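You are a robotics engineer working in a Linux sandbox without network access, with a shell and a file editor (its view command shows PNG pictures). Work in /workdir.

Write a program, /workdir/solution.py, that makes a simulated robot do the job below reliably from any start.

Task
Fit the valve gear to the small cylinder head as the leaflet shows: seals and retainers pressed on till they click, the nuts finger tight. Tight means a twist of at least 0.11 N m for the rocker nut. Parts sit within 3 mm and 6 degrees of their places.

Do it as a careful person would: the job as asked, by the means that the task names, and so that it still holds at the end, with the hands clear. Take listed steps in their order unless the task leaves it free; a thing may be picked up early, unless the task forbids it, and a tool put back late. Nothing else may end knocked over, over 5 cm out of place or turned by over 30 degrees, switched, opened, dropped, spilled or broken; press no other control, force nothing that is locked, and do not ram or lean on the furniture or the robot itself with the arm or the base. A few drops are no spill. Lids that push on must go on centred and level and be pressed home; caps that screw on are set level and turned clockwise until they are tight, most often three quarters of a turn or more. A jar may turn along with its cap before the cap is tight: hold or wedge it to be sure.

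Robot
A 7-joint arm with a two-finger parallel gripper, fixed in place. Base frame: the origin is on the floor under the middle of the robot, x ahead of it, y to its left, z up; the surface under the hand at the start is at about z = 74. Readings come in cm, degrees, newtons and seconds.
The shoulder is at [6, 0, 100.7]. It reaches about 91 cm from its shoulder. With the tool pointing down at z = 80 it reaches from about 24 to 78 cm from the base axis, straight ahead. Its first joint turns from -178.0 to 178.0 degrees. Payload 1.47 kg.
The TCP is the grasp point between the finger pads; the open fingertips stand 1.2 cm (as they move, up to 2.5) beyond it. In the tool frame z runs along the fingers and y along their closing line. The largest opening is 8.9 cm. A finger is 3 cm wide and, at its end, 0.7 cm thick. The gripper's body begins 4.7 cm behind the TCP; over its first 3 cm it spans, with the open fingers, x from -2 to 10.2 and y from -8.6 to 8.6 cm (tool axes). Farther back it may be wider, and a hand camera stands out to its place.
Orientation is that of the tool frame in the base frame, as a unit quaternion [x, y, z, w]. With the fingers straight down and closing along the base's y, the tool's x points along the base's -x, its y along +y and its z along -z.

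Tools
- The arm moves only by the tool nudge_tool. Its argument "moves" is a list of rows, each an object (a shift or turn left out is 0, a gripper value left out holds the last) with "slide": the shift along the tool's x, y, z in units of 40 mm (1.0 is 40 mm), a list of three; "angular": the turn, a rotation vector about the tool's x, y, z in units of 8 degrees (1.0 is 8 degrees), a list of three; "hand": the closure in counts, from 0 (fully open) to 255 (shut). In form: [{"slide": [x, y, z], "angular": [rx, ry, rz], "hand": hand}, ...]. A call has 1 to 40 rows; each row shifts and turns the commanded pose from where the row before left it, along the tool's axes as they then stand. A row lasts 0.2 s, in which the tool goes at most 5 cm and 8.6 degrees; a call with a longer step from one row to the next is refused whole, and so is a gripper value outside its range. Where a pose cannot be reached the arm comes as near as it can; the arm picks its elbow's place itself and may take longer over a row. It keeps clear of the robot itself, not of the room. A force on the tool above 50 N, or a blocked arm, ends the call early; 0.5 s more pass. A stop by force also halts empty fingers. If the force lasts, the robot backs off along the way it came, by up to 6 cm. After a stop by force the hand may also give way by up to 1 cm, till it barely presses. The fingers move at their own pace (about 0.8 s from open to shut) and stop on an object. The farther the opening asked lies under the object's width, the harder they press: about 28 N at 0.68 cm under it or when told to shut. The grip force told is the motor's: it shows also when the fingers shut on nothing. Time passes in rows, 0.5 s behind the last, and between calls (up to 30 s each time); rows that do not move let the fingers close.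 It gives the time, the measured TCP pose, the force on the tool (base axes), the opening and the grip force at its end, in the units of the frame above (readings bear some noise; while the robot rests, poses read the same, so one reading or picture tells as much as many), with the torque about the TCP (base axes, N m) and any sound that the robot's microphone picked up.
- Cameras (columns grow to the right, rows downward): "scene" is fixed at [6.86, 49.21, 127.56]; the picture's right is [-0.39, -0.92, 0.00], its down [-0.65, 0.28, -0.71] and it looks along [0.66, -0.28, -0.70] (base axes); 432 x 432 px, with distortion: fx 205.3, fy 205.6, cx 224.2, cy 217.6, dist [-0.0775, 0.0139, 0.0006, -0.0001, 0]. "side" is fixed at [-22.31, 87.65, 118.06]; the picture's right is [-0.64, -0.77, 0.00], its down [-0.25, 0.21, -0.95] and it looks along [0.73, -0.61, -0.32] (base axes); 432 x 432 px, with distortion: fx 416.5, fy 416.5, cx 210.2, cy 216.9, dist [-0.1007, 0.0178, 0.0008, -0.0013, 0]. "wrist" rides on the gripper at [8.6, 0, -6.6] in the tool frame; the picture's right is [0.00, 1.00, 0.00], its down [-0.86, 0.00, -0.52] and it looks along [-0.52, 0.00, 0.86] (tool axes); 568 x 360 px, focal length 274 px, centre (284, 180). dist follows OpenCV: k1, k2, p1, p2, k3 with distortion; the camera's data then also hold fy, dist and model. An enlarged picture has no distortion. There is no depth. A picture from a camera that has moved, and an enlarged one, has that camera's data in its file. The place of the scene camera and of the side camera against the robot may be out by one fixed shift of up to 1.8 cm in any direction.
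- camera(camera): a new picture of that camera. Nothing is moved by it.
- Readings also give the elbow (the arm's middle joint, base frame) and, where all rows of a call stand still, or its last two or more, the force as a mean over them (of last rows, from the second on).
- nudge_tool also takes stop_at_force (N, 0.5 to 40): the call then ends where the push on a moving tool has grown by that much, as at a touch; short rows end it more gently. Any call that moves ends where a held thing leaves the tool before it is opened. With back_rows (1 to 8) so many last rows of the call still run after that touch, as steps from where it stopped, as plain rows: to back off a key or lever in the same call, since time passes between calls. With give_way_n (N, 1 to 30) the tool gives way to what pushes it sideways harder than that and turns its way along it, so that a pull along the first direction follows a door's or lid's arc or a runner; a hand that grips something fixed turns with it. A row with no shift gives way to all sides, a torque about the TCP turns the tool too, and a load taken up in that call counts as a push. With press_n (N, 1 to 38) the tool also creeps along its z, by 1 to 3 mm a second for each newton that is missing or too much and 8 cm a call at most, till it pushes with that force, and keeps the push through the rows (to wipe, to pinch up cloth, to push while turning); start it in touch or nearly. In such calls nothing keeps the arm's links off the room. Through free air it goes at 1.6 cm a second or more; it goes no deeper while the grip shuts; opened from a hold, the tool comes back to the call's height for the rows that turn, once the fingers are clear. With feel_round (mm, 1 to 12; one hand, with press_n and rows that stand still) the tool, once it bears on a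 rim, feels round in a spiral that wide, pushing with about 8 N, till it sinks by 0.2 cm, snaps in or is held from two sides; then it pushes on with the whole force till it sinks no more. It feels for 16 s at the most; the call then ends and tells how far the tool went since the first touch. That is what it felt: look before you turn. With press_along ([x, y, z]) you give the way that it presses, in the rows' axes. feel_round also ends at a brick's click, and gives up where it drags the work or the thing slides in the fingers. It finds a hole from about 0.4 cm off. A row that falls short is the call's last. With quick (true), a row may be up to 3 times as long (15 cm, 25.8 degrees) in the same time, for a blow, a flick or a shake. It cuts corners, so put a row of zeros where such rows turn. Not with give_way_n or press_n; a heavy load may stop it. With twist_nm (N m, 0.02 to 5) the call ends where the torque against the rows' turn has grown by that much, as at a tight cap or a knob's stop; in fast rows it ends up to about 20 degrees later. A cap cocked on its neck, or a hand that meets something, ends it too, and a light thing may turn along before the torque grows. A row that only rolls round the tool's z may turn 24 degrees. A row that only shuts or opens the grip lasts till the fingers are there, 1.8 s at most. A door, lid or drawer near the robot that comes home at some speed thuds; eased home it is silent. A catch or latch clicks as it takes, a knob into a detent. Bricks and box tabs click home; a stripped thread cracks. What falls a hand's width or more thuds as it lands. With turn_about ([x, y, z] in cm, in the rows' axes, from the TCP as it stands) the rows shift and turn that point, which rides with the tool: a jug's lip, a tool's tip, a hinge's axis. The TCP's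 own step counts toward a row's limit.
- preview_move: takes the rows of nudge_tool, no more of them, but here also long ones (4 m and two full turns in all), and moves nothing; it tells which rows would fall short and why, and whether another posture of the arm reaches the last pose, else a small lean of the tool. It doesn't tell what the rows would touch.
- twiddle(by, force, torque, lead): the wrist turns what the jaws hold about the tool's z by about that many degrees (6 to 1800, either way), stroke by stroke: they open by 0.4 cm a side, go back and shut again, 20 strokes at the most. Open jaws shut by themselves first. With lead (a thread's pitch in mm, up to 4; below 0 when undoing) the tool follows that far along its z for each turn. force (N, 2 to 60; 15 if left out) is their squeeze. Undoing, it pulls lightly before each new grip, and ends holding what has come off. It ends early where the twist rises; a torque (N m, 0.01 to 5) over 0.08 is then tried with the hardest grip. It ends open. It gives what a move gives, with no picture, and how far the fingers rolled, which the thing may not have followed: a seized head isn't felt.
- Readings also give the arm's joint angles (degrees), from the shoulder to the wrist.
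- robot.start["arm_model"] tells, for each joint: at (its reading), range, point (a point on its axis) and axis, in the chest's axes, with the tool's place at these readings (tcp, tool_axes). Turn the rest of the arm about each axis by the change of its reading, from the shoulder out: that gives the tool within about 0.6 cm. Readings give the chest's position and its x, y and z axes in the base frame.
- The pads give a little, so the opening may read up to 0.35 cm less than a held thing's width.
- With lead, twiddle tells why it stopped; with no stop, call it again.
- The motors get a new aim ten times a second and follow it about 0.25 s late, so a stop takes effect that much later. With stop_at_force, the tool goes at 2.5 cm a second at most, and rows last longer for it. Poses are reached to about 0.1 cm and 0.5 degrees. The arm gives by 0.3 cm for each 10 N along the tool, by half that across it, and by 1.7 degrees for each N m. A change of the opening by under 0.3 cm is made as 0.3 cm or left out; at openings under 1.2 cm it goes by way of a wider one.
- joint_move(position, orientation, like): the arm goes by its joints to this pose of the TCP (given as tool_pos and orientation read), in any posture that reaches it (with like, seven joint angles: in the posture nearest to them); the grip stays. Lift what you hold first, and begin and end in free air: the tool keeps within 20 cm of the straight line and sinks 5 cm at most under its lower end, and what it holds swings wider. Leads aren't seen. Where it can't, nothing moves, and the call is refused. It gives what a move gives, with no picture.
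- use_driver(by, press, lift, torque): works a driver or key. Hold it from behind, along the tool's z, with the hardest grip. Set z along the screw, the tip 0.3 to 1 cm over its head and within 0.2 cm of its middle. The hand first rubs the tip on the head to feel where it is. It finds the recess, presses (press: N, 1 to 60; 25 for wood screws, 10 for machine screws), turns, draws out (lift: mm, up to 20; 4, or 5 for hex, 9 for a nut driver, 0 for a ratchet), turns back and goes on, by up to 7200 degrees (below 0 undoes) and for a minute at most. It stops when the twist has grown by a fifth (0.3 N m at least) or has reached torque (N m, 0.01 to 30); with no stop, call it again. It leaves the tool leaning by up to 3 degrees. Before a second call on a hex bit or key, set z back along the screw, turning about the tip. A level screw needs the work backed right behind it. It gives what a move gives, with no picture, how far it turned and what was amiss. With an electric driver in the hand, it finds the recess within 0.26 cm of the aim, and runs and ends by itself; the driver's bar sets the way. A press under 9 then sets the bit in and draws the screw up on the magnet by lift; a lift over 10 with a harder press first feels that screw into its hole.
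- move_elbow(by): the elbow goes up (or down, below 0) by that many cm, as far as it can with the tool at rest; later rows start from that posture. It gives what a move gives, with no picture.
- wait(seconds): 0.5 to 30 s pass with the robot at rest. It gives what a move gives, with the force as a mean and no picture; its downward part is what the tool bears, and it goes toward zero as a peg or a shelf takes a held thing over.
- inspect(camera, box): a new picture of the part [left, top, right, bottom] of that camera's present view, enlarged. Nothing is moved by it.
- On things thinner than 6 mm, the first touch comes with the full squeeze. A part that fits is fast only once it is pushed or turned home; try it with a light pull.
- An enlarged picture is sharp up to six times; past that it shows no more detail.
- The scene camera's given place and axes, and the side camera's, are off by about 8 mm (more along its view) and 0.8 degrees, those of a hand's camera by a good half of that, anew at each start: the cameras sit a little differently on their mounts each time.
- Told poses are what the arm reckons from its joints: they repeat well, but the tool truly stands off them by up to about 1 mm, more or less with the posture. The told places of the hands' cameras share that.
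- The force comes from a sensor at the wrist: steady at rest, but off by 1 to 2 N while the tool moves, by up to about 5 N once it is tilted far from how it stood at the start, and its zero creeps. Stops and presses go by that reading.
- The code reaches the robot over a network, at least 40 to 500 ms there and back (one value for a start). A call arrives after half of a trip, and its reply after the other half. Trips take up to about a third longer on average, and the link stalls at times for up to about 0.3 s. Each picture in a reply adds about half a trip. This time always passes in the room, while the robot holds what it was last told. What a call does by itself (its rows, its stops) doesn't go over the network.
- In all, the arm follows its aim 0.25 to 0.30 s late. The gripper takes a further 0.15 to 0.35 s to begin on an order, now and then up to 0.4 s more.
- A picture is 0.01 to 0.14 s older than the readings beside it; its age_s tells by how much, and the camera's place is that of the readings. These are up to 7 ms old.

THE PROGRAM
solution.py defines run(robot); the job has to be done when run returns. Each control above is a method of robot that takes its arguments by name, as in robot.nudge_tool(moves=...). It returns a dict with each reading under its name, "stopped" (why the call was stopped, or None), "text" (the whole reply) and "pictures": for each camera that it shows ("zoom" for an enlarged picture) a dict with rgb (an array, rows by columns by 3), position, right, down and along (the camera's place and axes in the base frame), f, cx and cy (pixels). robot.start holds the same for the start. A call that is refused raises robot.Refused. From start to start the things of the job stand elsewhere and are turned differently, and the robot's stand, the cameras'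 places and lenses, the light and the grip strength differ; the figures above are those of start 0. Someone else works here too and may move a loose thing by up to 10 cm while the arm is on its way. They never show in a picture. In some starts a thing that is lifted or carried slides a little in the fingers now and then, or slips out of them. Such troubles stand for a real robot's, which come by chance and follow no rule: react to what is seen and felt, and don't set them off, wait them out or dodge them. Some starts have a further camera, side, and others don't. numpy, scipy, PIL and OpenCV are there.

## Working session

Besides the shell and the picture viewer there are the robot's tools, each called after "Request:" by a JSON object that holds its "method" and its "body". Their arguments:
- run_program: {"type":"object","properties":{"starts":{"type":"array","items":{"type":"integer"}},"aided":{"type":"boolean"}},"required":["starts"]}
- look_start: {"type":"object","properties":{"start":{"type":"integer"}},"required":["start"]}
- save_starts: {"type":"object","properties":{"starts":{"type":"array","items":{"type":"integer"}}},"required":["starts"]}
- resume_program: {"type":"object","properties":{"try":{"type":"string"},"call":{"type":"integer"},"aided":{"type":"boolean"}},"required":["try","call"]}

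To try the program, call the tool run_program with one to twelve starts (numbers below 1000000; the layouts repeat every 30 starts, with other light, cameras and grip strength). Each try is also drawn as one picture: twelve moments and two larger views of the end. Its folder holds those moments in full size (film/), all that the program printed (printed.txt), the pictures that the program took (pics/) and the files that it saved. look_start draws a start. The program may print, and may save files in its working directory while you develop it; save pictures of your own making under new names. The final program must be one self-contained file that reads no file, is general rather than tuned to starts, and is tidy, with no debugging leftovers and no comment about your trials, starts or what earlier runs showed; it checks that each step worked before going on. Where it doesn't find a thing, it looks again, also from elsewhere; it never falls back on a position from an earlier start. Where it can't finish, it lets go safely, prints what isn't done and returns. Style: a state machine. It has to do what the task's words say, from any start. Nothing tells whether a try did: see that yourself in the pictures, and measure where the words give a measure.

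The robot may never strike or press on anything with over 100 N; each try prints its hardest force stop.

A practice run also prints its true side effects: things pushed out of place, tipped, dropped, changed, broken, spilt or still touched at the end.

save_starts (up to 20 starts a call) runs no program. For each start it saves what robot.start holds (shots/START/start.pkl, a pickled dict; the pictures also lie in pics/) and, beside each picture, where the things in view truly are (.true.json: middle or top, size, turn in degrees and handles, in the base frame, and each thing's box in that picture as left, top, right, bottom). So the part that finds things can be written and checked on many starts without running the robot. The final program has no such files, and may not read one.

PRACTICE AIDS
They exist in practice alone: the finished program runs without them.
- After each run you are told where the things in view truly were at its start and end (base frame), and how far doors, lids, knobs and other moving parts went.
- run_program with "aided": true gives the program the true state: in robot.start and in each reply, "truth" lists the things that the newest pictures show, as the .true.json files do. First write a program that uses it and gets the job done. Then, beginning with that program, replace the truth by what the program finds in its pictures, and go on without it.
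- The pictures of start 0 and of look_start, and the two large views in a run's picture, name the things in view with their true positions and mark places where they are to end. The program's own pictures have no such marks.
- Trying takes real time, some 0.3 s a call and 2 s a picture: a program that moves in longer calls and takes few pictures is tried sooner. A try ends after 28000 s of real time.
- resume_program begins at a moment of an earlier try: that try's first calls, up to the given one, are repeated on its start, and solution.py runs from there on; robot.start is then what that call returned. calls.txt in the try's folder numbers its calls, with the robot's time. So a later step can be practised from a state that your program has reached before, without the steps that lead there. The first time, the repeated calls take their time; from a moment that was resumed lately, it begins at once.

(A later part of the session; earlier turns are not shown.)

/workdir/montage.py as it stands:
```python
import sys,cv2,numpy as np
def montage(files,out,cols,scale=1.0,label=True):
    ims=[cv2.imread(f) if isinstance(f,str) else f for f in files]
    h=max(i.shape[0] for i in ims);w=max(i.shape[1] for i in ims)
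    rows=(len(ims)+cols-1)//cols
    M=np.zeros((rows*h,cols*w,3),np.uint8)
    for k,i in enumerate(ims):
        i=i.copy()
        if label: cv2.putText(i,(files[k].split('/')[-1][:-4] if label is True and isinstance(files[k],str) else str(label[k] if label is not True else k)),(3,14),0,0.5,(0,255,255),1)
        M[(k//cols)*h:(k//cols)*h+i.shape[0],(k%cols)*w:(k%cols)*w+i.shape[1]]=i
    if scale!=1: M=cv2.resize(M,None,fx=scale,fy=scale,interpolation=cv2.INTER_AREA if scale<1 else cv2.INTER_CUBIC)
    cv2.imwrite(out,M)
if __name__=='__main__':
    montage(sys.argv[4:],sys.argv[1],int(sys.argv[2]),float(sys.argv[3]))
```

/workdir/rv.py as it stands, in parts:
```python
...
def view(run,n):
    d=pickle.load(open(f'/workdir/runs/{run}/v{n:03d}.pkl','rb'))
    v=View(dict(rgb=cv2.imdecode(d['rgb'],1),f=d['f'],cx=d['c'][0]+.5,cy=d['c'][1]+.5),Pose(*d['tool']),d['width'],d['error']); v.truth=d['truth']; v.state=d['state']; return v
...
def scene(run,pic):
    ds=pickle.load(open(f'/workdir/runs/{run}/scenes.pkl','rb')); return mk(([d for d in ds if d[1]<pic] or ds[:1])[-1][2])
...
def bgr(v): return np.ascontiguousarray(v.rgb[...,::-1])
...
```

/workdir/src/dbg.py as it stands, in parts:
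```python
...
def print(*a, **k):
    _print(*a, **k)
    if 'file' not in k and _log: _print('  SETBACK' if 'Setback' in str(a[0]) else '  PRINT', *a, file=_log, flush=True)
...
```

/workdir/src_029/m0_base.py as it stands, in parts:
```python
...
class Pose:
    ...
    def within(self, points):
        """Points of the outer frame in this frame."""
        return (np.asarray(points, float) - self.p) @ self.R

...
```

```bash
cd /workdir && cat src/m3_parts.py
```

```text
# ---------------------------------------------------------------------------------------------
# The parts, and fitting their shapes to outlines in pictures
# ---------------------------------------------------------------------------------------------

@dataclass(eq=False)
class Grip:
    """A way to hold a resting part: the jaws' line as an angle in the part's level frame.

    If it `turns`, the part can be righted about that line; on `curved` sides the pads must reach below its middle.
    """
    angle: float
    width: float
    offset: float = 0.0
    turns: bool = True
    curved: bool = False


@dataclass(eq=False)
class Stance:
    """A way to rest on a level surface; the look of the part repeats every `period` degrees of yaw.

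    Turned by `swing` degrees and let go, the part falls into a stance that is nearer to upright.
    """
    name: str
    axes: np.ndarray
    period: float
    grips: list
    swing: float = 0.0


@dataclass
class Seat:
    """Where a part goes, in the head's frame: its post's x and tip, and the height of its lower end.

    It `waits` that much higher until it is pressed or screwed home. The fingertips hold it `lift` above its
    lower end and, `gap` apart, bear on its top face.
    """
    x: float
    tip: float
    z: float
    lift: float
    gap: float
    waits: float = 0.0
    clicks: bool = False

    @property
    def hover(self):
        """How high above its place the part is brought in."""
        return STUD_TIP + 3.0 - self.z


@dataclass(eq=False)
class Kind:
    """A sort of part. Its frame lies at the lower end of its bore, z up as it is to be fitted.

    `rims` are the radii of the round edges on its top face. A mark is (points, other points, their
    normal, whether the two look different); with `by_hue`, light and shade don't count for that.
    A shape with hollows is also given as convex `pieces`.
    """
    name: str
    colour: str
    hull: np.ndarray
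    stances: list
    seat: Seat = None
    rims: tuple = ()
    marks: tuple = ()
    pieces: tuple = ()
    by_hue: bool = False
    reversible: bool = False

    @property
    def height(self):
        return self.hull[:, 2].max()

    def nearest_stance(self, axes):
        """The stance into which a part with this orientation falls; from a balance it falls upright."""
        up = axes[2] if self is ROCKER else [-flat(axes[2]), 0, abs(axes[2, 2]) if self.reversible else axes[2, 2]]
        return max(self.stances, key=lambda stance: stance.axes[2] @ up + 0.05 * (stance.name == "up"))


UPRIGHT, LYING, INVERTED = np.eye(3), turn([0, 90, 0]), turn([180, 0, 0])


def all_round(width, step=15):
    return [Grip(angle, width) for angle in range(0, 180, step)]


def seal(colour):
    return Kind(colour + " seal", colour, np.r_[ring(0.77, (0, 0.85)), ring(0.7, 1.35)],
                [Stance("up", UPRIGHT, 0, all_round(1.55)), Stance("down", INVERTED, 0, all_round(1.55), 85),
                 Stance("side", LYING, 360, [Grip(90, 1.55, curved=True), Grip(0, 1.35, turns=False)], 72)],
                Seat(STEM_X, STEM_TIP, 1.05, lift=0.15, gap=0.92, waits=0.12, clicks=True),
                rims=(0.71, 0.33),
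                marks=[(ring(0.6, 1.35, 12), ring(0.45, 1.35, 12), UP, False),
                       (ring(0.66, 0, 12), ring(0.45, 0, 12), -UP, True)]
                + [([0.77 * side + 0.65 * UP], [0.77 * side + z * UP], side, z < 0.5)
                   for side in ring(1.0, 0, 12) for z in (0.3, 1.05)])


def rocker():
    def bar(*sections):
        return np.concatenate([box([x], (-half, half), (low, high)) for x, half, low, high in sections])

    pieces = (ring(1.05, (0, 1.6)), bar((0.7, 0.72, 0.2, 1.57), (3.03, 0.63, 0.42, 1.48)),
              bar((-0.7, 0.72, 0.3, 1.57), (-2.2, 0.68, 0.43, 1.53), (-4.37, 0.61, 0.62, 1.22)),
              bar((-3.25, 0.58, 0.23, 0.7), (-4.35, 0.58, 0.27, 0.7)))
    level = [Grip(90, 2.15, turns=False), Grip(0, 7.4, -0.67)]
    faces = [(1.4 * UP, UP), (0.3 * UP, -UP)] + [(0.9 * UP + 0.65 * heading(a), heading(a)) for a in (90, -90)]
    return Kind("rocker arm", "red", np.concatenate(pieces),
                [Stance("up", UPRIGHT, 360, level), Stance("down", INVERTED, 360, level, 85)]
                + [Stance("side", turn([side, 0, 0]), 360, [Grip(90, 1.6, turns=False), level[1]], 75)
                   for side in (90, -90)],
                Seat(STUD_X, STUD_TIP, 5.25, lift=0.3, gap=1.2),
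                rims=(1.06, 0.45), pieces=pieces, by_hue=True,
                marks=[([spot + [1.6, 0, 0]], [spot + [x, 0, 0]], normal, x > 0 and normal is UP)
                       for spot, normal in faces for x in (2.55, -3.85)])


GREEN_SEAL, YELLOW_SEAL, ROCKER = seal("green"), seal("yellow"), rocker()
SPRING = Kind("spring", "dark", np.r_[ring(1.27, (0.2, 4.2)), ring(1.0, (0, 4.4))],
              [Stance("up", UPRIGHT, 0, all_round(2.6)),
               Stance("side", LYING, 180, [Grip(90, 2.6, curved=True), Grip(0, 4.4, turns=False)], 82)],
              Seat(STEM_X, STEM_TIP, 0.05, lift=2.0, gap=1.2), reversible=True)
RETAINER = Kind("retainer", "yellow", np.r_[ring(0.9, 0), ring(1.33, (0.7, 0.9))],
                [Stance("up", UPRIGHT, 0, all_round(2.7)), Stance("down", INVERTED, 0, all_round(2.7), 85),
                 Stance("side", LYING, 360, [Grip(90, 2.7, curved=True), Grip(0, 0.9, turns=False)], 72)],
                Seat(STEM_X, STEM_TIP, 4.15, lift=0.2, gap=1.2, waits=0.12, clicks=True),
                rims=(1.33, 0.58), by_hue=True,
                marks=[(ring(0.78, z, 12), ring(0.46, z, 12), normal, z > 0) for z, normal in ((0.9, UP), (0, -UP))])
NUT = Kind("nut", "dark", ring(0.91, (0, 2.0), 6, 30),
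           [Stance("up", UPRIGHT, 60, all_round(1.6, 60)),
            Stance("side", LYING, 180, [Grip(90, 1.85, curved=True), Grip(0, 2.0, turns=False)], 74)],
           Seat(STUD_X, STUD_TIP, 6.85, lift=0.5, gap=1.2, waits=0.75),
           rims=(0.4,), reversible=True,
           marks=[(ring(0.62, z, 6), ring(0.2, z, 6), normal, True) for z, normal in ((2.0, UP), (0, -UP))]
           + [([0.8 * side + z * UP], [0.8 * side + UP], side, False) for side in ring(1.0, 0, 6) for z in (0.3, 1.7)])
KINDS = (GREEN_SEAL, YELLOW_SEAL, SPRING, RETAINER, ROCKER, NUT)
TRAY = Kind("tray", "", box((-9.15, 9.15), (-11.25, 11.25), (0.0, 1.05)), [Stance("up", UPRIGHT, 180, [])])
LEAFLET = Kind("leaflet", "", np.r_[box((0, 26), (-21.1, 21.1), [0]), box([12.6], (-21.1, 21.1), [27])],
               [Stance("up", UPRIGHT, 180, [])])


@dataclass(eq=False)
class Part:
    """A thing at rest, `sure` once seen whole from close by; `frame` is level, on its support under its bore's middle."""
    kind: Kind
    stance: Stance
    frame: Pose
    misfit: float = 0.0
    sure: bool = False
    tries: int = 0

    @property
    def pose(self):
        axes = self.stance.axes
        middle = axes @ UP * self.kind.height / 2
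        return self.frame @ Pose(-middle * [1, 1, 0] - UP * (self.kind.hull @ axes[2]).min(), axes)

    @property
    def hull(self):
        return self.pose.out(self.kind.hull)

    @property
    def middle(self):
        return self.pose.out(UP * self.kind.height / 2)

    def at(self, frame):
        return Part(self.kind, self.stance, frame, self.misfit, self.sure, self.tries)

    def distance(self, other):
        """How far apart two parts are, end for end or not; infinite if their colours differ."""
        mine, theirs = (part.hull.min(axis=0) + part.hull.max(axis=0) for part in (self, other))
        return flat(mine - theirs) / 2 if self.kind.colour == other.kind.colour else np.inf


def colour_masks(rgb, bench_colour):
    """Which pixels have which colour, judged against the bench's so that light and cast drop out."""
    logs = np.log(cv2.GaussianBlur(rgb.astype(np.float32), (0, 0), 0.9) + 6) - np.log(bench_colour + 6)
    red, blue, light = logs[..., 0] - logs[..., 1], logs[..., 2] - logs[..., 1], logs.mean(axis=2)
    masks = {"green": (red < -0.28) & (blue < -0.12),
             "yellow": (red > 0.2) & (red < 0.75) & (blue < np.interp(light, (0.3, 0.7), (-0.33, -0.1))),
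             "red": (red > 0.55) & (blue > -0.33),
             "blue": (blue > 0.38) & (red < 0.1),
             "white": (np.abs(red - 0.27) < 0.1) & (np.abs(blue - 0.07) < 0.09) & (light > -0.3),
             "bench": np.hypot(red, blue) < 0.13,
             "black": light < -0.5}
    seam = ndimage.binary_dilation(masks["blue"], disc(7)) & ndimage.binary_dilation(masks["bench"], disc(7))
    masks["dark"] = ((blue > np.interp(light, (-0.9, -0.3), (0.06, 0.165))) & (blue < 0.36) & (light < 0.3)
                     & (red > np.interp(light, (-1.2, -0.7), (-0.2, 0.08))) & (red < 0.36) & ~(seam & (red < 0.08)))
    return masks


def paint(view, hulls, margin=0.0):
    """The mask of a view's pixels that convex bodies cover, widened by a margin."""
    mask, camera = np.zeros(view.size[::-1], np.uint8), view.camera()
    for hull in hulls:
        depths = camera.within(hull)[:, 2] - 3.0
        ahead, behind = np.flatnonzero(depths > 0), np.flatnonzero(depths <= 0)
        cuts = [hull[a] + (hull[b] - hull[a]) * depths[a] / (depths[a] - depths[b]) for a in ahead for b in behind]
        if len(ahead):
            pixels = view.project([*hull[ahead], *cuts], camera)
            corners = cv2.convexHull(pixels.astype(np.float32)).round().astype(np.int32)
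            cv2.fillConvexPoly(mask, corners, 1)
            if margin:
                cv2.polylines(mask, [corners], True, 1, max(1, round(2 * margin * view.f / (3.0 + depths.max()))))
    return mask > 0


DIRECTIONS = ring(1.0, 0, 36)[:, :2]
CLOSE_SCALE = 18.0


class Outline:
    """How far a patch of a picture reaches in each direction, and where it may go on unseen."""

    def __init__(self, view, patch, hidden):
        edge = np.concatenate(cv2.findContours(patch.astype(np.uint8), cv2.RETR_EXTERNAL, cv2.CHAIN_APPROX_NONE)[0])
        edge = edge[:, 0]
        reach = edge @ DIRECTIONS.T
        cut = cv2.dilate(hidden.astype(np.uint8), disc(5), borderValue=1)[edge[:, 1], edge[:, 0]] > 0
        self.view, self.patch, self.hidden = view, patch, hidden
        self.middle = (edge.min(axis=0) + edge.max(axis=0)) / 2
        self.reach = reach.max(axis=0) + 0.3
        self.whole = reach[cut].max(axis=0, initial=-np.inf) < self.reach - 1.3
        self.camera = view.camera()

    def misfit(self, hull):
        """By how many cm a body's outline overshoots this one in each direction."""
        over = (self.view.project(hull, self.camera) @ DIRECTIONS.T).max(axis=0) - self.reach
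        return np.where(self.whole, over, np.minimum(over, 0)) * self.camera.within(hull[0])[2] / self.view.f

    def matches(self, hull):
        return np.abs(self.misfit(hull)).max() < 0.35


def fit_part(part, outlines, give=0.03):
    """The part moved so that it matches the outlines; its height may change by about `give`."""
    shape = part.frame.within(part.hull)

    def frame(x):
        return Pose.level(*(part.frame.p + x[:3]), part.frame.yaw + 20 * x[3] * bool(part.stance.period))

    def misfit(x):
        hull = frame(x).out(shape)
        return np.concatenate([outline.misfit(hull) for outline in outlines] + [x * [0.005, 0.005, 0.1 / give, 0.005]])

    fit = least_squares(misfit, np.zeros(4), loss="soft_l1", f_scale=0.08, ftol=1e-3, xtol=1e-3, max_nfev=25)
    fitted = part.at(frame(fit.x))
    fitted.sure = any(one.view.scale(part.frame.p) > CLOSE_SCALE and one.whole.mean() > 0.75 for one in outlines)
    fitted.misfit = float(np.sqrt(np.sum(fit.fun ** 2) / max(sum(outline.whole.sum() for outline in outlines), 1)))
    return fitted


def wrong_marks(part, view):
    """The share of the part's visible marks that a view contradicts."""
    pose, votes = part.pose, []
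    sight = view.camera().p - part.middle
    for points, others, normal, differs in part.kind.marks:
        points, others = pose.out(points), pose.out(others)
        if pose.R @ normal @ sight > 0.7 * norm(sight) and view.shows(np.r_[points, others]).all():
            change = view.sample(view.logs, points) - view.sample(view.logs, others)
            contrast = np.ptp(change, axis=1) / 2 if part.kind.by_hue else np.abs(change).max(axis=1)
            votes.append(abs(np.clip(contrast / 0.25 - 0.4, 0, 1).mean() - differs))
    return float(np.mean(votes)) if votes else 0.25


def wrong_area(part, outline):
    """The share of a part's area by which its pieces and a patch differ."""
    if not part.kind.pieces:
        return 0.0
    shape = paint(outline.view, [part.pose.out(piece) for piece in part.kind.pieces])
    return ((shape ^ outline.patch) & ~outline.hidden).sum() / max(shape.sum(), 1)


def find_top(view, pose, kind, reach):
    """The pose shifted sideways so that the rims of the top face lie on a view's edges, and how strong these are."""
    step = 0.025
    span, edge = round(reach / step), round(max(kind.rims) / step) + 4
    half = (span + edge + 0.5) * step
    top = pose.shifted(pose.R[:, 2] * kind.height)
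    patch = view.sample(view.logs, level_grid(top, (step / 2 - half, half), (step / 2 - half, half), step))
    slopes = np.gradient(cv2.GaussianBlur(patch, (0, 0), 1.0), step, axis=(0, 1))
    score = np.zeros((2 * span + 1, 2 * span + 1))
    for radius, (x, y, _) in itertools.product(kind.rims, ring(1.0, 0, 48)):
        i, j = edge + round(radius * x / step), edge + round(radius * y / step)
        window = np.s_[i:i + len(score), j:j + len(score)]
        score += np.sqrt(np.abs(slopes[0][window] * x + slopes[1][window] * y).max(axis=2)) / 48 / len(kind.rims)
    peak = np.array(np.unravel_index(cv2.GaussianBlur(score, (0, 0), 1.0).argmax(), score.shape))
    return pose.shifted(pose.R[:, :2] @ (peak - span) * step), float(score.max() / np.median(score))


def recognise(outline, kinds, support):
    """The part of one of these kinds that explains an outline best; `support` gives a ray's foot."""
    view, fits = outline.view, []
    for kind in kinds:
        for stance in kind.stances:
            foot = support(view, outline.middle, kind, stance)
            for yaw in np.arange(0, max(stance.period, 1), 30 if stance.period <= 60 else 60):
                fits.append(fit_part(Part(kind, stance, Pose.level(*foot, yaw)), [outline]))
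    least = min(part.misfit for part in fits)
    return min((part for part in fits if part.misfit < least + 0.15),
               key=lambda part: part.misfit + 0.2 * wrong_marks(part, view) + 0.5 * wrong_area(part, outline))
```

```bash
cd /workdir && cat src/m4_scene.py
```

```text
# ---------------------------------------------------------------------------------------------
# What stands on the bench
# ---------------------------------------------------------------------------------------------

TRAY_FLOOR, TRAY_RIM, PEG_SEAT, PEG_TOP = BENCH_Z + np.array([0.8, 1.05, 1.27, 2.2])
PEG_RADII = {"blue": 0.9, "white": 0.45}
PEGS = {"blue": [(0.0, y, 0) for y in (-8.1, -2.7, 2.7, 8.1)], "white": [(5.2, y, 0) for y in (-8.1, -2.7, 2.7, 8.1)]}
BENCH_DEPTH = 56.0
DECK = box((-5.9, 5.9), (-12.7, 12.7), (0.0, 0.6))
CASTING = [box((-5.9, 5.9), (-12.7, 12.7), (-6.6, 0.0)), box((-6.2, 6.2), (-13.0, 13.0), (-6.6, -5.6)),
           *rim(5.9, 12.7, 0.6, 0.6)]


def patches(mask, least):
    """The connected patches of a mask that have at least so many pixels."""
    count, labels, stats, _ = cv2.connectedComponentsWithStats(mask.astype(np.uint8))
    return [labels == i for i in range(1, count) if stats[i, cv2.CC_STAT_AREA] >= least]


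def tidy(mask, speck, gap):
    """A mask without its specks and with its gaps closed; both sizes in pixels."""
    mask = cv2.morphologyEx(mask.astype(np.uint8), cv2.MORPH_OPEN, disc(speck))
    return ndimage.binary_fill_holes(cv2.morphologyEx(mask, cv2.MORPH_CLOSE, disc(gap), borderValue=0) | mask)


def plugged(mask, most):
    """A mask with its holes of up to so many pixels filled, so that a thin ring doesn't pass for specks."""
    _, labels, stats, _ = cv2.connectedComponentsWithStats(1 - cv2.dilate(mask.astype(np.uint8), disc(5)))
    holes = (stats[:, cv2.CC_STAT_AREA] <= most)[labels] & (labels > 0)
    return mask | ndimage.binary_dilation(holes, disc(7))


def trimmed(patch, thickness):
    """A patch without the spurs that shadows add to it; its corners stay."""
    core = cv2.morphologyEx(patch.astype(np.uint8), cv2.MORPH_OPEN, disc(thickness))
    body = patch & (cv2.dilate(core, disc(0.42 * thickness)) > 0)
    return body if body.sum() > 0.88 * patch.sum() else patch


class Scene:
    """The things on the bench. While a part is `missing`, loose parts are looked for on the head's deck too."""

    def __init__(self, head, bench, view):
        self.head, self.bench = head, bench
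        around = view.sample(view.rgb, level_grid(self.bench, (-16, 16), (-50, 50), 1.0)).reshape(-1, 3)
        self.bench_colour = np.median(around[around[:, 1] > np.maximum(1.15 * around[:, 0], 0.9 * around[:, 2])], 0)
        self.front, self.sides = -20.0, (-60.0, 60.0)
        self.trays, self.leaflet, self.parts, self.load = {}, None, [], None
        self.stacks, self.misses, self.missing = [[] for _ in STATIONS], [], False

    def posts(self):
        """The valves and studs with what has been fitted to them."""
        hulls = []
        for y, stack in zip(STATIONS, self.stacks):
            hulls += [ring(0.95, (0, 2.5), 12, centre=(STEM_X, y)), ring(0.3, (0, STEM_TIP), 8, centre=(STEM_X, y)),
                      ring(1.3, (0, 5.2), 12, centre=(STUD_X, y)), ring(0.4, (0, STUD_TIP), 8, centre=(STUD_X, y))]
            hulls += [kind.hull + [kind.seat.x, y, kind.seat.z] for kind in stack]
        return [self.head.out(hull) for hull in hulls]

    def hidden(self, view):
        """The pixels in which no loose part can be made out."""
        top = self.bench.out(box((self.front + 0.1, self.front + BENCH_DEPTH), self.sides, [0]))
        head = paint(view, map(self.head.out, CASTING), 0.15)
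        bodies = self.posts() + [view.tool.out(box(*ranges)) for ranges in finger_boxes(view.width)]
        bodies += [self.leaflet.hull] if self.leaflet else []
        load = [] if self.load is None else [view.tool.out(self.load)]
        if self.missing:
            head &= ~paint(view, [self.head.out(DECK)], 0.2)
        return ~paint(view, [top]) | head | paint(view, bodies, 0.15) | paint(view, load, 0.6)

    def on_deck(self, point):
        return point[2] > DECK_Z - 1 and (np.abs(self.head.within(point))[:2] < DECK[-1, :2]).all()

    def tray_under(self, point, margin=0.0):
        inside = [tray for tray in self.trays.values()
                  if (np.abs(tray.frame.within(point))[:2] < TRAY.hull[-1, :2] + margin).all()]
        return inside[0] if inside else None

    def pegs(self, colour):
        return self.trays[colour].frame.out(PEGS[colour]) if colour in self.trays else np.zeros((0, 3))

    def foot(self, view, pixel, kind, stance):
        """Where a thing whose middle is seen at a pixel stands."""
        lift = np.ptp(kind.hull @ stance.axes[2]) / 2
        point = view.on_level(pixel, DECK_Z + lift)
        if self.missing and self.on_deck(point):
            return point - lift * UP
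        point = view.on_level(pixel, PEG_SEAT + lift)
        if kind is RETAINER and any(flat(point - peg) < 0.8 for peg in self.pegs("blue")):
            return point - lift * UP
        point = view.on_level(pixel, TRAY_FLOOR + lift)
        return (point if self.tray_under(point) else view.on_level(pixel, BENCH_Z + lift)) - lift * UP

    def on_rim(self, part):
        """Whether a part may be propped on a tray's rim or pins, or on what stands on the deck."""
        hull = part.hull
        if self.on_deck(part.frame.p):
            return True
        if any(self.tray_under(point, 0.15) for point in hull) and not all(self.tray_under(p, -0.5) for p in hull):
            return True
        outline = cv2.convexHull(hull[:, :2].astype(np.float32))
        return any(cv2.pointPolygonTest(outline, pin[:2].tolist(), True) > -0.3 for pin in self.pegs("white"))

    def find_furniture(self, views):
        """Measures the bench's edges, the trays and the leaflet in whole pictures."""
        masks = [colour_masks(view.rgb, self.bench_colour) for view in views]
        grid = level_grid(self.bench, (-30, 10), (-75, 75), 0.1)
        green = np.max([view.sample(mask["bench"], grid) for view, mask in zip(views, masks)], axis=0) > 0.5
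        rows, columns = np.flatnonzero(green.sum(axis=1) > 400), np.flatnonzero(green.sum(axis=0) > 60)
        if len(rows) and len(columns):
            self.front, self.sides = -30 + 0.1 * rows[0], (-75 + 0.1 * columns[0], -75 + 0.1 * columns[-1])
        self.trays, self.leaflet, found = {}, None, {}
        for view, mask in zip(views, masks):
            hidden = self.hidden(view)
            for colour in ("blue", "white"):
                for patch in patches(tidy(mask[colour] & ~hidden, 3, 1), 150 * view.scale(self.bench.p) ** 2):
                    outline = Outline(view, patch, hidden)
                    spots = self.bench.within(view.on_level(np.argwhere(patch)[:, ::-1], BENCH_Z))
                    kind, middle = (LEAFLET if colour == "white" and spots[:, 0].min() > 4 else TRAY), spots.mean(0)
                    if kind is LEAFLET:
                        outline.whole &= DIRECTIONS @ view.camera().R[:, :2].T @ -self.bench.R[:, 0] > 0.3
                    fit = fit_part(Part(kind, kind.stances[0], self.bench.shifted(self.bench.R @ middle)), [outline])
                    if outline.whole.mean() > 0.2:
                        found.setdefault("leaflet" if kind is LEAFLET else colour, []).append((fit, outline))
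        for name, fits in found.items():
            first = min(fits, key=lambda fit: fit[0].misfit - fit[1].whole.mean())[0]
            thing = fit_part(first, [outline for part, outline in fits if flat(part.frame.p - first.frame.p) < 3])
            if name == "leaflet":
                self.leaflet = thing
            else:
                self.trays[name] = thing

    def trays_moved(self, view):
        """Whether a view contradicts the known places of the trays."""
        masks = colour_masks(view.rgb, self.bench_colour)
        hulls = [tray.hull for tray in self.trays.values()]
        wrong = masks["bench"] & paint(view, hulls) | (masks["blue"] | masks["white"]) & ~paint(view, hulls)
        wrong &= ~self.hidden(view) & ~paint(view, [part.hull for part in self.parts], 0.5)
        scale = view.scale(view.on_level(view.size / 2, BENCH_Z))
        return tidy(wrong, 0.9 * scale, 1).sum() > 6 * scale ** 2

    def detect(self, view):
        """The loose parts in a view, each with its outline."""
        masks, hidden = colour_masks(view.rgb, self.bench_colour), self.hidden(view)
        scale, found = view.scale(view.on_level(view.size / 2, BENCH_Z)), []
        if self.missing:
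            holes = [self.head.out(hole + ring(radius, 0, 12)) for hole, radius in zip(HOLES, HOLE_RADII)]
            masks["dark"] &= ~paint(view, [self.head.out(DECK)], 0.2) | masks["black"] & ~paint(view, holes, 0.1)
        coloured = np.any([masks[colour] for colour in ("yellow", "red", "green", "white", "bench")], axis=0)
        masks["dark"] |= plugged(masks["dark"] & ~hidden, 5 * scale ** 2) & ~ndimage.binary_dilation(coloured, disc(7))
        for colour in ("yellow", "red", "green", "dark"):
            kinds = [kind for kind in KINDS if kind.colour == colour]
            mask = tidy(masks[colour] & ~hidden, 3 + 2 * (scale > 35), (0.55 if colour == "dark" else 0.35) * scale)
            for patch in patches(mask, 0.9 * scale ** 2):
                patch = trimmed(patch, 1.1 * scale) if colour == "dark" and scale > CLOSE_SCALE else patch
                for part, outline in self.explain(view, patch, hidden, kinds):
                    shape = paint(view, [part.hull])
                    if (shape & patch).sum() > 0.45 * shape.sum():
                        found.append((part, outline))
            hidden = hidden | paint(view, [part.hull for part, _ in found if part.kind in kinds], 0.05)
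        return found

    def explain(self, view, patch, hidden, kinds):
        """Reads a patch as one part or, if that fits badly, as two that touch."""
        outline = Outline(view, patch, hidden)
        if outline.whole.mean() < 0.35:
            return []
        best = [(recognise(outline, kinds, self.foot), outline)]
        if best[0][0].misfit < 0.25:
            return best
        pixels = np.argwhere(patch)
        along = (pixels - pixels.mean(axis=0)) @ np.linalg.eigh(np.cov(pixels.T))[1][:, 1]
        for share in (25, 37, 50, 63, 75):
            half = np.zeros_like(patch)
            half[tuple(pixels[along < np.percentile(along, share)].T)] = True
            outlines = [Outline(view, one, hidden | patch & ~one) for one in (half, patch & ~half)]
            pair = [(recognise(outline, kinds, self.foot), outline) for outline in outlines]
            apart = pair[0][0].distance(pair[1][0]) > 0.4 * sum(part.stance.grips[0].width for part, _ in pair)
            if apart and sum(part.misfit + 0.1 for part, _ in pair) < sum(part.misfit + 0.1 for part, _ in best):
                best = pair
        return best

    def update(self, view):
        """Brings the list of loose parts in line with a view; gives what the view shows."""
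        found, hidden = self.detect(view), self.hidden(view)
        for known in list(self.parts):
            same = [(part, outline) for part, outline in found if part.distance(known) < 1.4]
            if same and same[0][1].whole.mean() < 0.75 and known.misfit < 0.15 and same[0][1].matches(known.hull):
                found[found.index(same[0])] = known, same[0][1]
            elif same:
                same[0][0].tries = known.tries
            if same or (view.shows(known.hull).all() and view.sample(hidden, known.hull).mean() < 0.2):
                self.parts.remove(known)
        self.parts += [part for part, _ in found]
        return found

    def measure(self, view, part):
        """A coloured part fitted to the patch that a view shows in its place, or None."""
        scale, fingers = view.scale(part.middle), [view.tool.out(box(*ranges)) for ranges in finger_boxes(view.width)]
        mask = tidy(colour_masks(view.rgb, self.bench_colour)[part.kind.colour], 3, 0.35 * scale)
        patch = mask & paint(view, [part.hull], 1.5)
        if patch.sum() < 0.3 * paint(view, [part.hull]).sum():
            return None
        return fit_part(part, [Outline(view, patch, paint(view, fingers, 0.15))])
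```

```bash
cd /workdir && for r in 166 170 173 179; do echo "=== $r"; python3 - $r <<'P'
import sys,re
L=open(f'/workdir/runs/030_start{sys.argv[1]}/log.txt').read().split('\n')
last=0
for i,l in enumerate(L):
    if 'HOOK DROP' in l: last=i
    if 'HOOK FAIL' in l:
        print('---', L[last])
        for x in L[last:i+1]:
            if x.startswith('==') or 'pic' in x[:8] or 'sees' in x or 'scene' in x or 'SETBACK' in x or 'HOOK' in x or ' part ' in x: print(x[:170].strip(), end=' | ')
        print()
P
done
```

```text
=== 166
--- HOOK DROP retainer lift [-5.05 30.66  6.41]
HOOK DROP retainer lift [-5.05 30.66  6.41] | SETBACK Setback: forced drop. | == recover c380 step14 visits4 | == survey c384 step14 visits5 | pic99 half0.0 | pic100 half15.0 | pic101 half15.0 | pic102 half0.0 | pic103 half15.0 | pic104 half15.0 | pic105 half0.0 | pic106 half15.0 | pic107 half15.0 | pic108 half0.0 | scene -20.9 (np.float64(-60.8), np.float64(60.80000000000001)) ['tray/up at[-5.03 28.07 -0.3 ] yaw-0 mf0.37 tr0', 'tray/up at[ -4.96 -28.     0.03] yaw-0 mf0.10 tr0'] | == choose c409 step14 visits6 | == survey c409 step14 visits7 | pic109 half0.0 | pic110 half15.0 | pic111 half15.0 | pic112 half0.0 | pic113 half15.0 | pic114 half15.0 | pic115 half0.0 | pic116 half15.0 | pic117 half15.0 | pic118 half0.0 | pic119 half15.0 | pic120 half15.0 | pic121 half0.0 | pic122 half15.0 | pic123 half15.0 | pic124 half0.0 | pic125 half11.0 | pic126 half11.0 | scene -21.0 (np.float64(-60.8), np.float64(60.80000000000001)) ['tray/up at[ -5.   -27.97   0.08] yaw-0 mf0.11 tr0', 'tray/up at[-5.01 28.06 -0.28] yaw-0 mf0.12 tr0'] | == choose c453 step14 visits8 | == examine c453 step14 visits9 | part yellow seal/up at[-4.4  31.02  0.8 ] yaw0 mf0.17 tr0 | pic127 half7.0 | sees retainer/up at[-4.99 36.1   1.27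] yaw0 mf0.02 tr40; spring/up at[ 2.43 30.11  0.8 ] yaw0 mf0.13 tr0 | == look_round c456 step14 visits10 | pic128 half14.0 | sees yellow seal/down at[-6.26 47.97 -0.  ] yaw0 mf0.03 tr40; retainer/up at[-4.99 36.1   1.27] yaw0 mf0.06 tr40; green seal/up at[ 0.31 44.89 -0.  ] yaw0 mf0.04 tr0; | == choose c459 step14 visits11 | == survey c459 step14 visits12 | pic129 half0.0 | pic130 half15.0 | pic131 half15.0 | pic132 half0.0 | pic133 half15.0 | pic134 half15.0 | pic135 half0.0 | pic136 half15.0 | pic137 half15.0 | pic138 half0.0 | pic139 half11.0 | pic140 half11.0 | scene -20.9 (np.float64(-60.8), np.float64(60.80000000000001)) ['tray/up at[-5.01 28.07 -0.21] yaw-0 mf0.18 tr0', 'tray/up at[ -5.   -28.     0.11] yaw0 mf0.11 tr0'] | == choose c489 step14 visits13 | HOOK FAIL retainer lost | 
--- HOOK DROP nut lift [-18.18  -0.72   5.56]
HOOK DROP nut lift [-18.18  -0.72   5.56] | SETBACK Setback: forced drop. | == recover c619 step17 visits4 | == survey c623 step17 visits5 | pic170 half0.0 | pic171 half15.0 | pic172 half15.0 | pic173 half0.0 | pic174 half15.0 | pic175 half15.0 | pic176 half0.0 | pic177 half15.0 | pic178 half15.0 | pic179 half0.0 | scene -20.9 (np.float64(-60.8), np.float64(60.80000000000001)) ['tray/up at[-5.02 28.08 -0.21] yaw-0 mf0.13 tr0', 'tray/up at[ -5.01 -28.01   0.11] yaw-0 mf0.15 tr0'] | == choose c647 step17 visits6 | == survey c647 step17 visits7 | pic180 half0.0 | pic181 half15.0 | pic182 half15.0 | pic183 half0.0 | pic184 half15.0 | pic185 half15.0 | pic186 half0.0 | pic187 half15.0 | pic188 half15.0 | pic189 half0.0 | pic190 half15.0 | pic191 half15.0 | pic192 half0.0 | pic193 half15.0 | pic194 half15.0 | pic195 half0.0 | pic196 half11.0 | pic197 half11.0 | scene -21.0 (np.float64(-60.8), np.float64(60.80000000000001)) ['tray/up at[ -5.01 -28.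     0.06] yaw-0 mf0.11 tr0', 'tray/up at[-5.03 28.02 -0.15] yaw-0 mf0.12 tr0'] | == choose c691 step17 visits8 | == survey c691 step17 visits9 | pic198 half0.0 | pic199 half15.0 | pic200 half15.0 | pic201 half0.0 | pic202 half15.0 | pic203 half15.0 | pic204 half0.0 | pic205 half15.0 | pic206 half15.0 | pic207 half0.0 | pic208 half11.0 | pic209 half11.0 | scene -20.9 (np.float64(-60.8), np.float64(60.80000000000001)) ['tray/up at[-4.99 28.07 -0.19] yaw0 mf0.34 tr0', 'tray/up at[ -4.99 -27.98   0.11] yaw0 mf0.11 tr0'] l | == choose c721 step17 visits10 | == examine c721 step17 visits11 | part nut/up at[-4.1  31.23  0.8 ] yaw-34 mf0.32 tr0 | pic210 half7.0 | sees retainer/up at[-5.   36.1   1.27] yaw0 mf0.02 tr0; spring/up at[ 2.41 30.07  0.8 ] yaw0 mf0.08 tr40 | == look_round c724 step17 visits12 | pic211 half14.0 | sees yellow seal/down at[-6.29 47.98 -0.  ] yaw0 mf0.03 tr0; retainer/up at[-5.01 36.11  1.27] yaw0 mf0.06 tr0; green seal/up at[ 0.3  44.92 -0.  ] yaw0 mf0.04 tr0; s | == choose c727 step17 visits13 | == examine c727 step17 visits14 | part nut/up at[-4.06 31.36  0.8 ] yaw37 mf0.33 tr0 | pic212 half7.0 | sees retainer/up at[-5.02 36.09  1.27] yaw0 mf0.02 tr0; spring/up at[ 2.39 30.08  0.79] yaw0 mf0.08 tr40 | == look_round c730 step17 visits15 | pic213 half14.0 | sees yellow seal/down at[-6.28 47.99 -0.  ] yaw0 mf0.04 tr0; retainer/up at[-5.   36.12  1.27] yaw0 mf0.06 tr0; green seal/up at[ 0.32 44.93 -0.  ] yaw0 mf0.04 tr0; s | == choose c733 step17 visits16 | HOOK FAIL nut lost | 
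--- HOOK DROP nut lift [-13.21  -3.41   5.54]
HOOK DROP nut lift [-13.21  -3.41   5.54] | SETBACK Setback: forced drop. | == recover c747 step18 visits4 | == survey c751 step18 visits5 | pic215 half0.0 | pic216 half15.0 | pic217 half15.0 | pic218 half0.0 | pic219 half15.0 | pic220 half15.0 | pic221 half0.0 | pic222 half15.0 | pic223 half15.0 | pic224 half0.0 | scene -20.9 (np.float64(-60.8), np.float64(60.80000000000001)) ['tray/up at[-5.01 28.08 -0.23] yaw-0 mf0.12 tr0', 'tray/up at[ -4.98 -27.99   0.11] yaw-0 mf0.13 tr0'] | == choose c775 step18 visits6 | == survey c775 step18 visits7 | pic225 half0.0 | pic226 half15.0 | pic227 half15.0 | pic228 half0.0 | pic229 half15.0 | pic230 half15.0 | pic231 half0.0 | pic232 half15.0 | pic233 half15.0 | pic234 half0.0 | pic235 half15.0 | pic236 half15.0 | pic237 half0.0 | pic238 half15.0 | pic239 half15.0 | pic240 half0.0 | pic241 half11.0 | pic242 half11.0 | scene -21.0 (np.float64(-60.8), np.float64(60.900000000000006)) ['tray/up at[ -5.   -27.95   0.11] yaw-0 mf0.11 tr0', 'tray/up at[-5.01 28.04 -0.2 ] yaw0 mf0.12 tr0'] | == choose c819 step18 visits8 | == survey c819 step18 visits9 | pic243 half0.0 | pic244 half15.0 | pic245 half15.0 | pic246 half0.0 | pic247 half15.0 | pic248 half15.0 | pic249 half0.0 | pic250 half15.0 | pic251 half15.0 | pic252 half0.0 | pic253 half11.0 | pic254 half11.0 | scene -20.9 (np.float64(-60.8), np.float64(60.80000000000001)) ['tray/up at[-5.01 28.07 -0.19] yaw-0 mf0.12 tr0', 'tray/up at[ -4.99 -28.01   0.09] yaw-0 mf0.15 tr0'] | == choose c849 step18 visits10 | HOOK FAIL nut lost | 
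=== 170
--- HOOK DROP retainer carry [-5.07 25.26  6.4 ]
HOOK DROP retainer carry [-5.07 25.26  6.4 ] | SETBACK Setback: forced drop. | == recover c467 step14 visits4 | == survey c471 step14 visits5 | pic112 half0.0 | pic113 half15.0 | pic114 half15.0 | pic115 half0.0 | pic116 half15.0 | pic117 half15.0 | pic118 half0.0 | pic119 half15.0 | pic120 half15.0 | pic121 half0.0 | scene -20.9 (np.float64(-60.8), np.float64(60.80000000000001)) ['tray/up at[-5.02 28.03 -0.29] yaw45 mf0.14 tr0', 'tray/up at[ -5.03 -28.02   0.21] yaw45 mf0.11 tr0'] | == choose c495 step14 visits6 | == survey c495 step14 visits7 | pic122 half0.0 | pic123 half15.0 | pic124 half15.0 | pic125 half0.0 | pic126 half15.0 | pic127 half15.0 | pic128 half0.0 | pic129 half15.0 | pic130 half15.0 | pic131 half0.0 | pic132 half15.0 | pic133 half15.0 | pic134 half0.0 | pic135 half15.0 | pic136 half15.0 | pic137 half0.0 | pic138 half11.0 | pic139 half11.0 | scene -20.9 (np.float64(-60.9), np.float64(60.80000000000001)) ['tray/up at[ -5.   -28.02   0.08] yaw45 mf0.12 tr0', 'tray/up at[-4.99 28.03 -0.24] yaw45 mf0.13 tr0'] | == choose c539 step14 visits8 | == survey c539 step14 visits9 | pic140 half0.0 | pic141 half15.0 | pic142 half15.0 | pic143 half0.0 | pic144 half15.0 | pic145 half15.0 | pic146 half0.0 | pic147 half15.0 | pic148 half15.0 | pic149 half0.0 | pic150 half11.0 | pic151 half11.0 | scene -20.9 (np.float64(-60.9), np.float64(60.80000000000001)) ['tray/up at[-5.04 28.08 -0.3 ] yaw45 mf0.12 tr0', 'tray/up at[ -4.98 -28.01   0.12] yaw45 mf0.11 tr0'] | == choose c569 step14 visits10 | HOOK FAIL retainer lost | 
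--- HOOK DROP nut lift [-20.36 -36.9    5.49]
HOOK DROP nut lift [-20.36 -36.9    5.49] | SETBACK Setback: forced drop. | == recover c850 step18 visits4 | == survey c854 step18 visits5 | pic208 half0.0 | pic209 half15.0 | pic210 half15.0 | pic211 half0.0 | pic212 half15.0 | pic213 half15.0 | pic214 half0.0 | pic215 half15.0 | pic216 half15.0 | pic217 half0.0 | scene -20.9 (np.float64(-60.8), np.float64(60.80000000000001)) ['tray/up at[-5.03 28.08 -0.31] yaw45 mf0.12 tr0', 'tray/up at[ -5.   -27.98   0.24] yaw45 mf0.11 tr0'] | == choose c878 step18 visits6 | == survey c878 step18 visits7 | pic218 half0.0 | pic219 half15.0 | pic220 half15.0 | pic221 half0.0 | pic222 half15.0 | pic223 half15.0 | pic224 half0.0 | pic225 half15.0 | pic226 half15.0 | pic227 half0.0 | pic228 half15.0 | pic229 half15.0 | pic230 half0.0 | pic231 half15.0 | pic232 half15.0 | pic233 half0.0 | pic234 half11.0 | pic235 half11.0 | scene -20.9 (np.float64(-60.9), np.float64(60.900000000000006)) ['tray/up at[ -5.02 -28.01   0.12] yaw45 mf0.12 tr0', 'tray/up at[-5.03 28.02 -0.24] yaw45 mf0.11 tr0' | == choose c922 step18 visits8 | == survey c922 step18 visits9 | pic236 half0.0 | pic237 half15.0 | pic238 half15.0 | pic239 half0.0 | pic240 half15.0 | pic241 half15.0 | pic242 half0.0 | pic243 half15.0 | pic244 half15.0 | pic245 half0.0 | pic246 half11.0 | pic247 half11.0 | scene -20.9 (np.float64(-60.9), np.float64(60.900000000000006)) ['tray/up at[-5.03 28.06 -0.27] yaw45 mf0.13 tr0', 'tray/up at[ -4.98 -27.96   0.19] yaw45 mf0.10 tr0' | == choose c952 step18 visits10 | HOOK FAIL nut lost | 
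--- HOOK DROP spring lift [-15.65  -6.01   6.93]
HOOK DROP spring lift [-15.65  -6.01   6.93] | SETBACK Setback: forced drop. | == recover c968 step19 visits4 | == survey c972 step19 visits5 | pic250 half0.0 | pic251 half15.0 | pic252 half15.0 | pic253 half0.0 | pic254 half15.0 | pic255 half15.0 | pic256 half0.0 | pic257 half15.0 | pic258 half15.0 | pic259 half0.0 | scene -20.9 (np.float64(-60.8), np.float64(60.80000000000001)) ['tray/up at[-5.05 28.07 -0.35] yaw45 mf0.14 tr0', 'tray/up at[ -5.02 -27.99   0.19] yaw45 mf0.12 tr0'] | == choose c996 step19 visits6 | == examine c996 step19 visits7 | part spring/side at[-12.66  -0.6   -0.01] yaw104 mf0.21 tr0 | pic260 half7.0 | sees spring/side at[-12.66  -0.55  -0.02] yaw106 mf0.16 tr0 | == pick c999 step19 visits8 | == set_down c1005 step19 visits9 | SETBACK Setback: the spring has slipped. | == recover c1006 step19 visits10 | == survey c1010 step19 visits11 | pic261 half0.0 | pic262 half15.0 | pic263 half15.0 | pic264 half0.0 | pic265 half15.0 | pic266 half15.0 | pic267 half0.0 | pic268 half15.0 | pic269 half15.0 | pic270 half0.0 | pic271 half15.0 | pic272 half15.0 | pic273 half0.0 | pic274 half15.0 | pic275 half15.0 | pic276 half0.0 | pic277 half11.0 | pic278 half11.0 | scene -20.9 (np.float64(-60.9), np.float64(60.900000000000006)) ['tray/up at[ -4.99 -27.99   0.14] yaw45 mf0.12 tr0', 'tray/up at[-4.98 28.07 -0.21] yaw45 mf0.11 tr0' | == choose c1054 step19 visits12 | == survey c1054 step19 visits13 | pic279 half0.0 | pic280 half15.0 | pic281 half15.0 | pic282 half0.0 | pic283 half15.0 | pic284 half15.0 | pic285 half0.0 | pic286 half15.0 | pic287 half15.0 | pic288 half0.0 | pic289 half11.0 | pic290 half11.0 | scene -20.9 (np.float64(-60.8), np.float64(60.80000000000001)) ['tray/up at[-5.06 28.07 -0.29] yaw45 mf0.12 tr0',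 'tray/up at[ -4.98 -28.01   0.15] yaw45 mf0.11 tr0'] | == choose c1084 step19 visits14 | HOOK FAIL spring lost | 
=== 173
--- HOOK DROP yellow seal lift [-18.65  23.23   5.05]
HOOK DROP yellow seal lift [-18.65  23.23   5.05] | SETBACK Setback: forced drop. | == recover c133 step10 visits4 | == survey c137 step10 visits5 | pic40 half0.0 | pic41 half15.0 | pic42 half15.0 | pic43 half0.0 | pic44 half15.0 | pic45 half15.0 | pic46 half0.0 | pic47 half15.0 | pic48 half15.0 | pic49 half0.0 | scene -21.1 (np.float64(-61.0), np.float64(60.900000000000006)) ['tray/up at[-4.96 28.09 -0.49] yaw-0 mf0.17 tr0', 'tray/up at[ -5.   -28.08  -0.06] yaw-0 mf0.15 tr0' | == choose c162 step10 visits6 | == survey c162 step10 visits7 | pic50 half0.0 | pic51 half15.0 | pic52 half15.0 | pic53 half0.0 | pic54 half15.0 | pic55 half15.0 | pic56 half0.0 | pic57 half15.0 | pic58 half15.0 | pic59 half0.0 | pic60 half15.0 | pic61 half15.0 | pic62 half0.0 | pic63 half15.0 | pic64 half15.0 | pic65 half0.0 | pic66 half11.0 | pic67 half11.0 | scene -21.2 (np.float64(-61.0), np.float64(60.900000000000006)) ['tray/up at[ -4.98 -28.04  -0.02] yaw-0 mf0.09 tr0', 'tray/up at[-4.99 28.03 -0.39] yaw-0 mf0.13 tr0' | == choose c206 step10 visits8 | == survey c206 step10 visits9 | pic68 half0.0 | pic69 half15.0 | pic70 half15.0 | pic71 half0.0 | pic72 half15.0 | pic73 half15.0 | pic74 half0.0 | pic75 half15.0 | pic76 half15.0 | pic77 half0.0 | pic78 half11.0 | pic79 half11.0 | scene -21.0 (np.float64(-60.9), np.float64(60.80000000000001)) ['tray/up at[-4.95 28.09 -0.52] yaw-0 mf0.18 tr0', 'tray/up at[ -5.01 -28.06  -0.02] yaw0 mf0.17 tr0'] | == choose c236 step10 visits10 | HOOK FAIL yellow seal lost | 
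=== 179
--- HOOK DROP spring carry [-16.7   36.28   6.96]
HOOK DROP spring carry [-16.7   36.28   6.96] | SETBACK Setback: forced drop. | == recover c278 step11 visits4 | == survey c282 step11 visits5 | pic75 half0.0 | pic76 half15.0 | pic77 half15.0 | pic78 half0.0 | pic79 half15.0 | pic80 half15.0 | pic81 half0.0 | pic82 half15.0 | pic83 half15.0 | pic84 half0.0 | scene -20.9 (np.float64(-60.7), np.float64(60.80000000000001)) ['tray/up at[-4.98 28.08 -0.27] yaw45 mf0.50 tr0', 'tray/up at[ -5.01 -27.97   0.2 ] yaw45 mf0.12 tr0'] | == choose c306 step11 visits6 | == survey c306 step11 visits7 | pic85 half0.0 | pic86 half15.0 | pic87 half15.0 | pic88 half0.0 | pic89 half15.0 | pic90 half15.0 | pic91 half0.0 | pic92 half15.0 | pic93 half15.0 | pic94 half0.0 | pic95 half15.0 | pic96 half15.0 | pic97 half0.0 | pic98 half15.0 | pic99 half15.0 | pic100 half0.0 | pic101 half11.0 | pic102 half11.0 | scene -21.0 (np.float64(-60.8), np.float64(60.80000000000001)) ['tray/up at[ -4.98 -27.96   0.06] yaw45 mf0.12 tr0', 'tray/up at[-4.98 28.06 -0.18] yaw45 mf0.10 tr0'] | == choose c350 step11 visits8 | == survey c350 step11 visits9 | pic103 half0.0 | pic104 half15.0 | pic105 half15.0 | pic106 half0.0 | pic107 half15.0 | pic108 half15.0 | pic109 half0.0 | pic110 half15.0 | pic111 half15.0 | pic112 half0.0 | pic113 half11.0 | pic114 half11.0 | scene -20.9 (np.float64(-60.8), np.float64(60.80000000000001)) ['tray/up at[-4.93 28.11 -0.28] yaw45 mf0.47 tr0', 'tray/up at[ -4.93 -27.93   0.15] yaw45 mf0.13 tr0'] | == choose c380 step11 visits10 | HOOK FAIL spring lost | 
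```

```bash
cd /workdir && export OMP_NUM_THREADS=1 OPENBLAS_NUM_THREADS=1 && cat > t_f30.py <<'P'
from rv import *
def tr(run,ns,name):
    for n in ns:
        v=view(run,n); S=scene(run,n)
        print(run,n,[(np.round(S.bench.within(np.array(t['centre'])),2).tolist(),t.get('tilt')) for t in v.truth if name in t['name']])
tr('030_start166',[98,127],'retainer')
tr('030_start170',[111,119,120],'retainer')
tr('030_start166',[169,170,173,176,215,218,221,224],'nut')
tr('030_start170',[207,208,211,214],'nut')
tr('030_start170',[260,261,264,267,270],'spring')
tr('030_start173',[39,40,43,46],'yellow')
tr('030_start179',[74,75,78,81],'spring')
ims=[bgr(view('030_start166',127)),bgr(view('030_start170',119)),bgr(view('030_start179',82)),bgr(view('030_start173',47))]
ims=[cv2.resize(i,(600,int(600*i.shape[0]/i.shape[1]))) for i in ims]
h=max(i.shape[0] for i in ims); ims=[np.pad(i,((0,h-i.shape[0]),(0,0),(0,0))) for i in ims]
cv2.imwrite('v/f30.png',np.vstack([np.hstack(ims[:2]),np.hstack(ims[2:])]))
P
python3 t_f30.py
```

```text
030_start166 98 [([-4.99, 36.11, 1.8], 0), ([-4.99, 30.71, 1.8], 0), ([-159.63, -209.17, -73.5], 180)]
030_start166 127 [([-4.99, 36.11, 1.8], 0), ([-4.39, 31.11, 1.9], 55), ([-159.63, -209.17, -73.5], 180)]
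030_start170 111 [([-8.31, -25.49, -73.5], 0), ([-30.0, 3.61, -73.5], 180), ([-5.07, 25.36, 1.8], 0)]
030_start170 119 [([-8.31, -25.49, -73.5], 0), ([-30.0, 3.61, -73.5], 180), ([-3.51, 21.4, 2.1], 135)]
030_start170 120 [([-8.31, -25.49, -73.5], 0), ([-30.0, 3.61, -73.5], 180), ([-3.51, 21.4, 2.1], 135)]
030_start166 169 [([-12.19, -2.89, 0.8], 90), ([-17.39, -1.49, 0.8], 90)]
030_start166 170 [([-12.19, -2.89, 0.8], 90), ([-58.76, 164.22, -73.0], 180), ([13.3, -22.1, 0.8], 90)]
030_start166 173 [([-12.19, -2.89, 0.8], 90), ([-58.76, 164.22, -73.0], 180)]
030_start166 176 [([-12.19, -2.89, 0.8], 90), ([-58.76, 164.22, -73.0], 180)]
030_start166 215 [([-89.9, -37.68, -73.2], 90), ([-58.76, 164.22, -73.0], 180), ([13.3, -22.1, 0.8], 90)]
030_start166 218 [([-89.9, -37.68, -73.2], 90), ([-58.76, 164.22, -73.0], 180)]
030_start166 221 [([-89.9, -37.68, -73.2], 90), ([-58.76, 164.22, -73.0], 180)]
030_start166 224 [([-89.9, -37.68, -73.2], 90), ([-58.76, 164.22, -73.0], 180)]
030_start170 207 [([-4.85, -24.85, 1.6], 90), ([-9.0, -35.53, 1.6], 90)]
030_start170 208 [([-4.85, -24.85, 1.6], 90), ([-9.0, -35.53, 1.6], 90)]
030_start170 211 [([-4.85, -24.85, 1.6], 90), ([-9.0, -35.53, 1.6], 90)]
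030_start170 214 [([-4.85, -24.85, 1.6], 90), ([-9.0, -35.53, 1.6], 90)]
030_start170 260 [([-68.92, 66.69, -72.7], 90), ([15.48, 40.17, 2.2], 0), ([0.97, 46.3, 2.2], 0), ([-12.74, -0.47, 1.3], 90), ([-4.56, -25.13, -73.5], 0), ([-30.0, 3.61, -73.5], 180), ([-3.51, 21.4, 2.1], 135)]
030_start170 261 [([-68.92, 66.69, -72.7], 90), ([15.48, 40.17, 2.2], 0), ([0.97, 46.3, 2.2], 0), ([-80.04, -9.2, -72.7], 90), ([-4.56, -25.13, -73.5], 0), ([-30.0, 3.61, -73.5], 180), ([-3.51, 21.4, 2.1], 135)]
030_start170 264 [([-68.92, 66.69, -72.7], 90), ([15.48, 40.17, 2.2], 0), ([0.97, 46.3, 2.2], 0), ([-80.04, -9.2, -72.7], 90), ([-4.56, -25.13, -73.5], 0), ([-30.0, 3.61, -73.5], 180), ([-3.51, 21.4, 2.1], 135)]
030_start170 267 [([-68.92, 66.69, -72.7], 90), ([15.48, 40.17, 2.2], 0), ([0.97, 46.3, 2.2], 0), ([-80.04, -9.2, -72.7], 90), ([-4.56, -25.13, -73.5], 0), ([-30.0, 3.61, -73.5], 180), ([-3.51, 21.4, 2.1], 135)]
030_start170 270 [([-68.92, 66.69, -72.7], 90), ([15.48, 40.17, 2.2], 0), ([0.97, 46.3, 2.2], 0), ([-80.04, -9.2, -72.7], 90), ([-4.56, -25.13, -73.5], 0), ([-30.0, 3.61, -73.5], 180), ([-3.51, 21.4, 2.1], 135)]
030_start173 39 []
030_start173 40 []
030_start173 43 []
030_start173 46 []
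030_start179 74 [([2.41, 30.22, 3.0], 0), ([-16.67, 36.33, 2.2], 0), ([4.21, 46.97, 2.2], 0), ([-11.23, -9.92, 2.2], 0), ([-4.93, 36.03, 1.8], 0), ([-4.94, 30.65, 1.8], 0), ([-4.95, 25.28, 1.8], 0)]
030_start179 75 [([2.41, 30.22, 3.0], 0), ([-22.34, 26.15, -72.7], 90), ([4.21, 46.97, 2.2], 0), ([-11.23, -9.92, 2.2], 0), ([-4.93, 36.03, 1.8], 0), ([-4.94, 30.65, 1.8], 0), ([-4.95, 25.28, 1.8], 0)]
030_start179 78 [([2.41, 30.22, 3.0], 0), ([-22.34, 26.15, -72.7], 90), ([4.21, 46.97, 2.2], 0), ([-11.23, -9.92, 2.2], 0), ([-4.93, 36.03, 1.8], 0), ([-4.94, 30.65, 1.8], 0), ([-4.95, 25.28, 1.8], 0)]
030_start179 81 [([2.41, 30.22, 3.0], 0), ([-22.34, 26.15, -72.7], 90), ([4.21, 46.97, 2.2], 0), ([-11.23, -9.92, 2.2], 0), ([-4.93, 36.03, 1.8], 0), ([-4.94, 30.65, 1.8], 0), ([-4.95, 25.28, 1.8], 0)]
```

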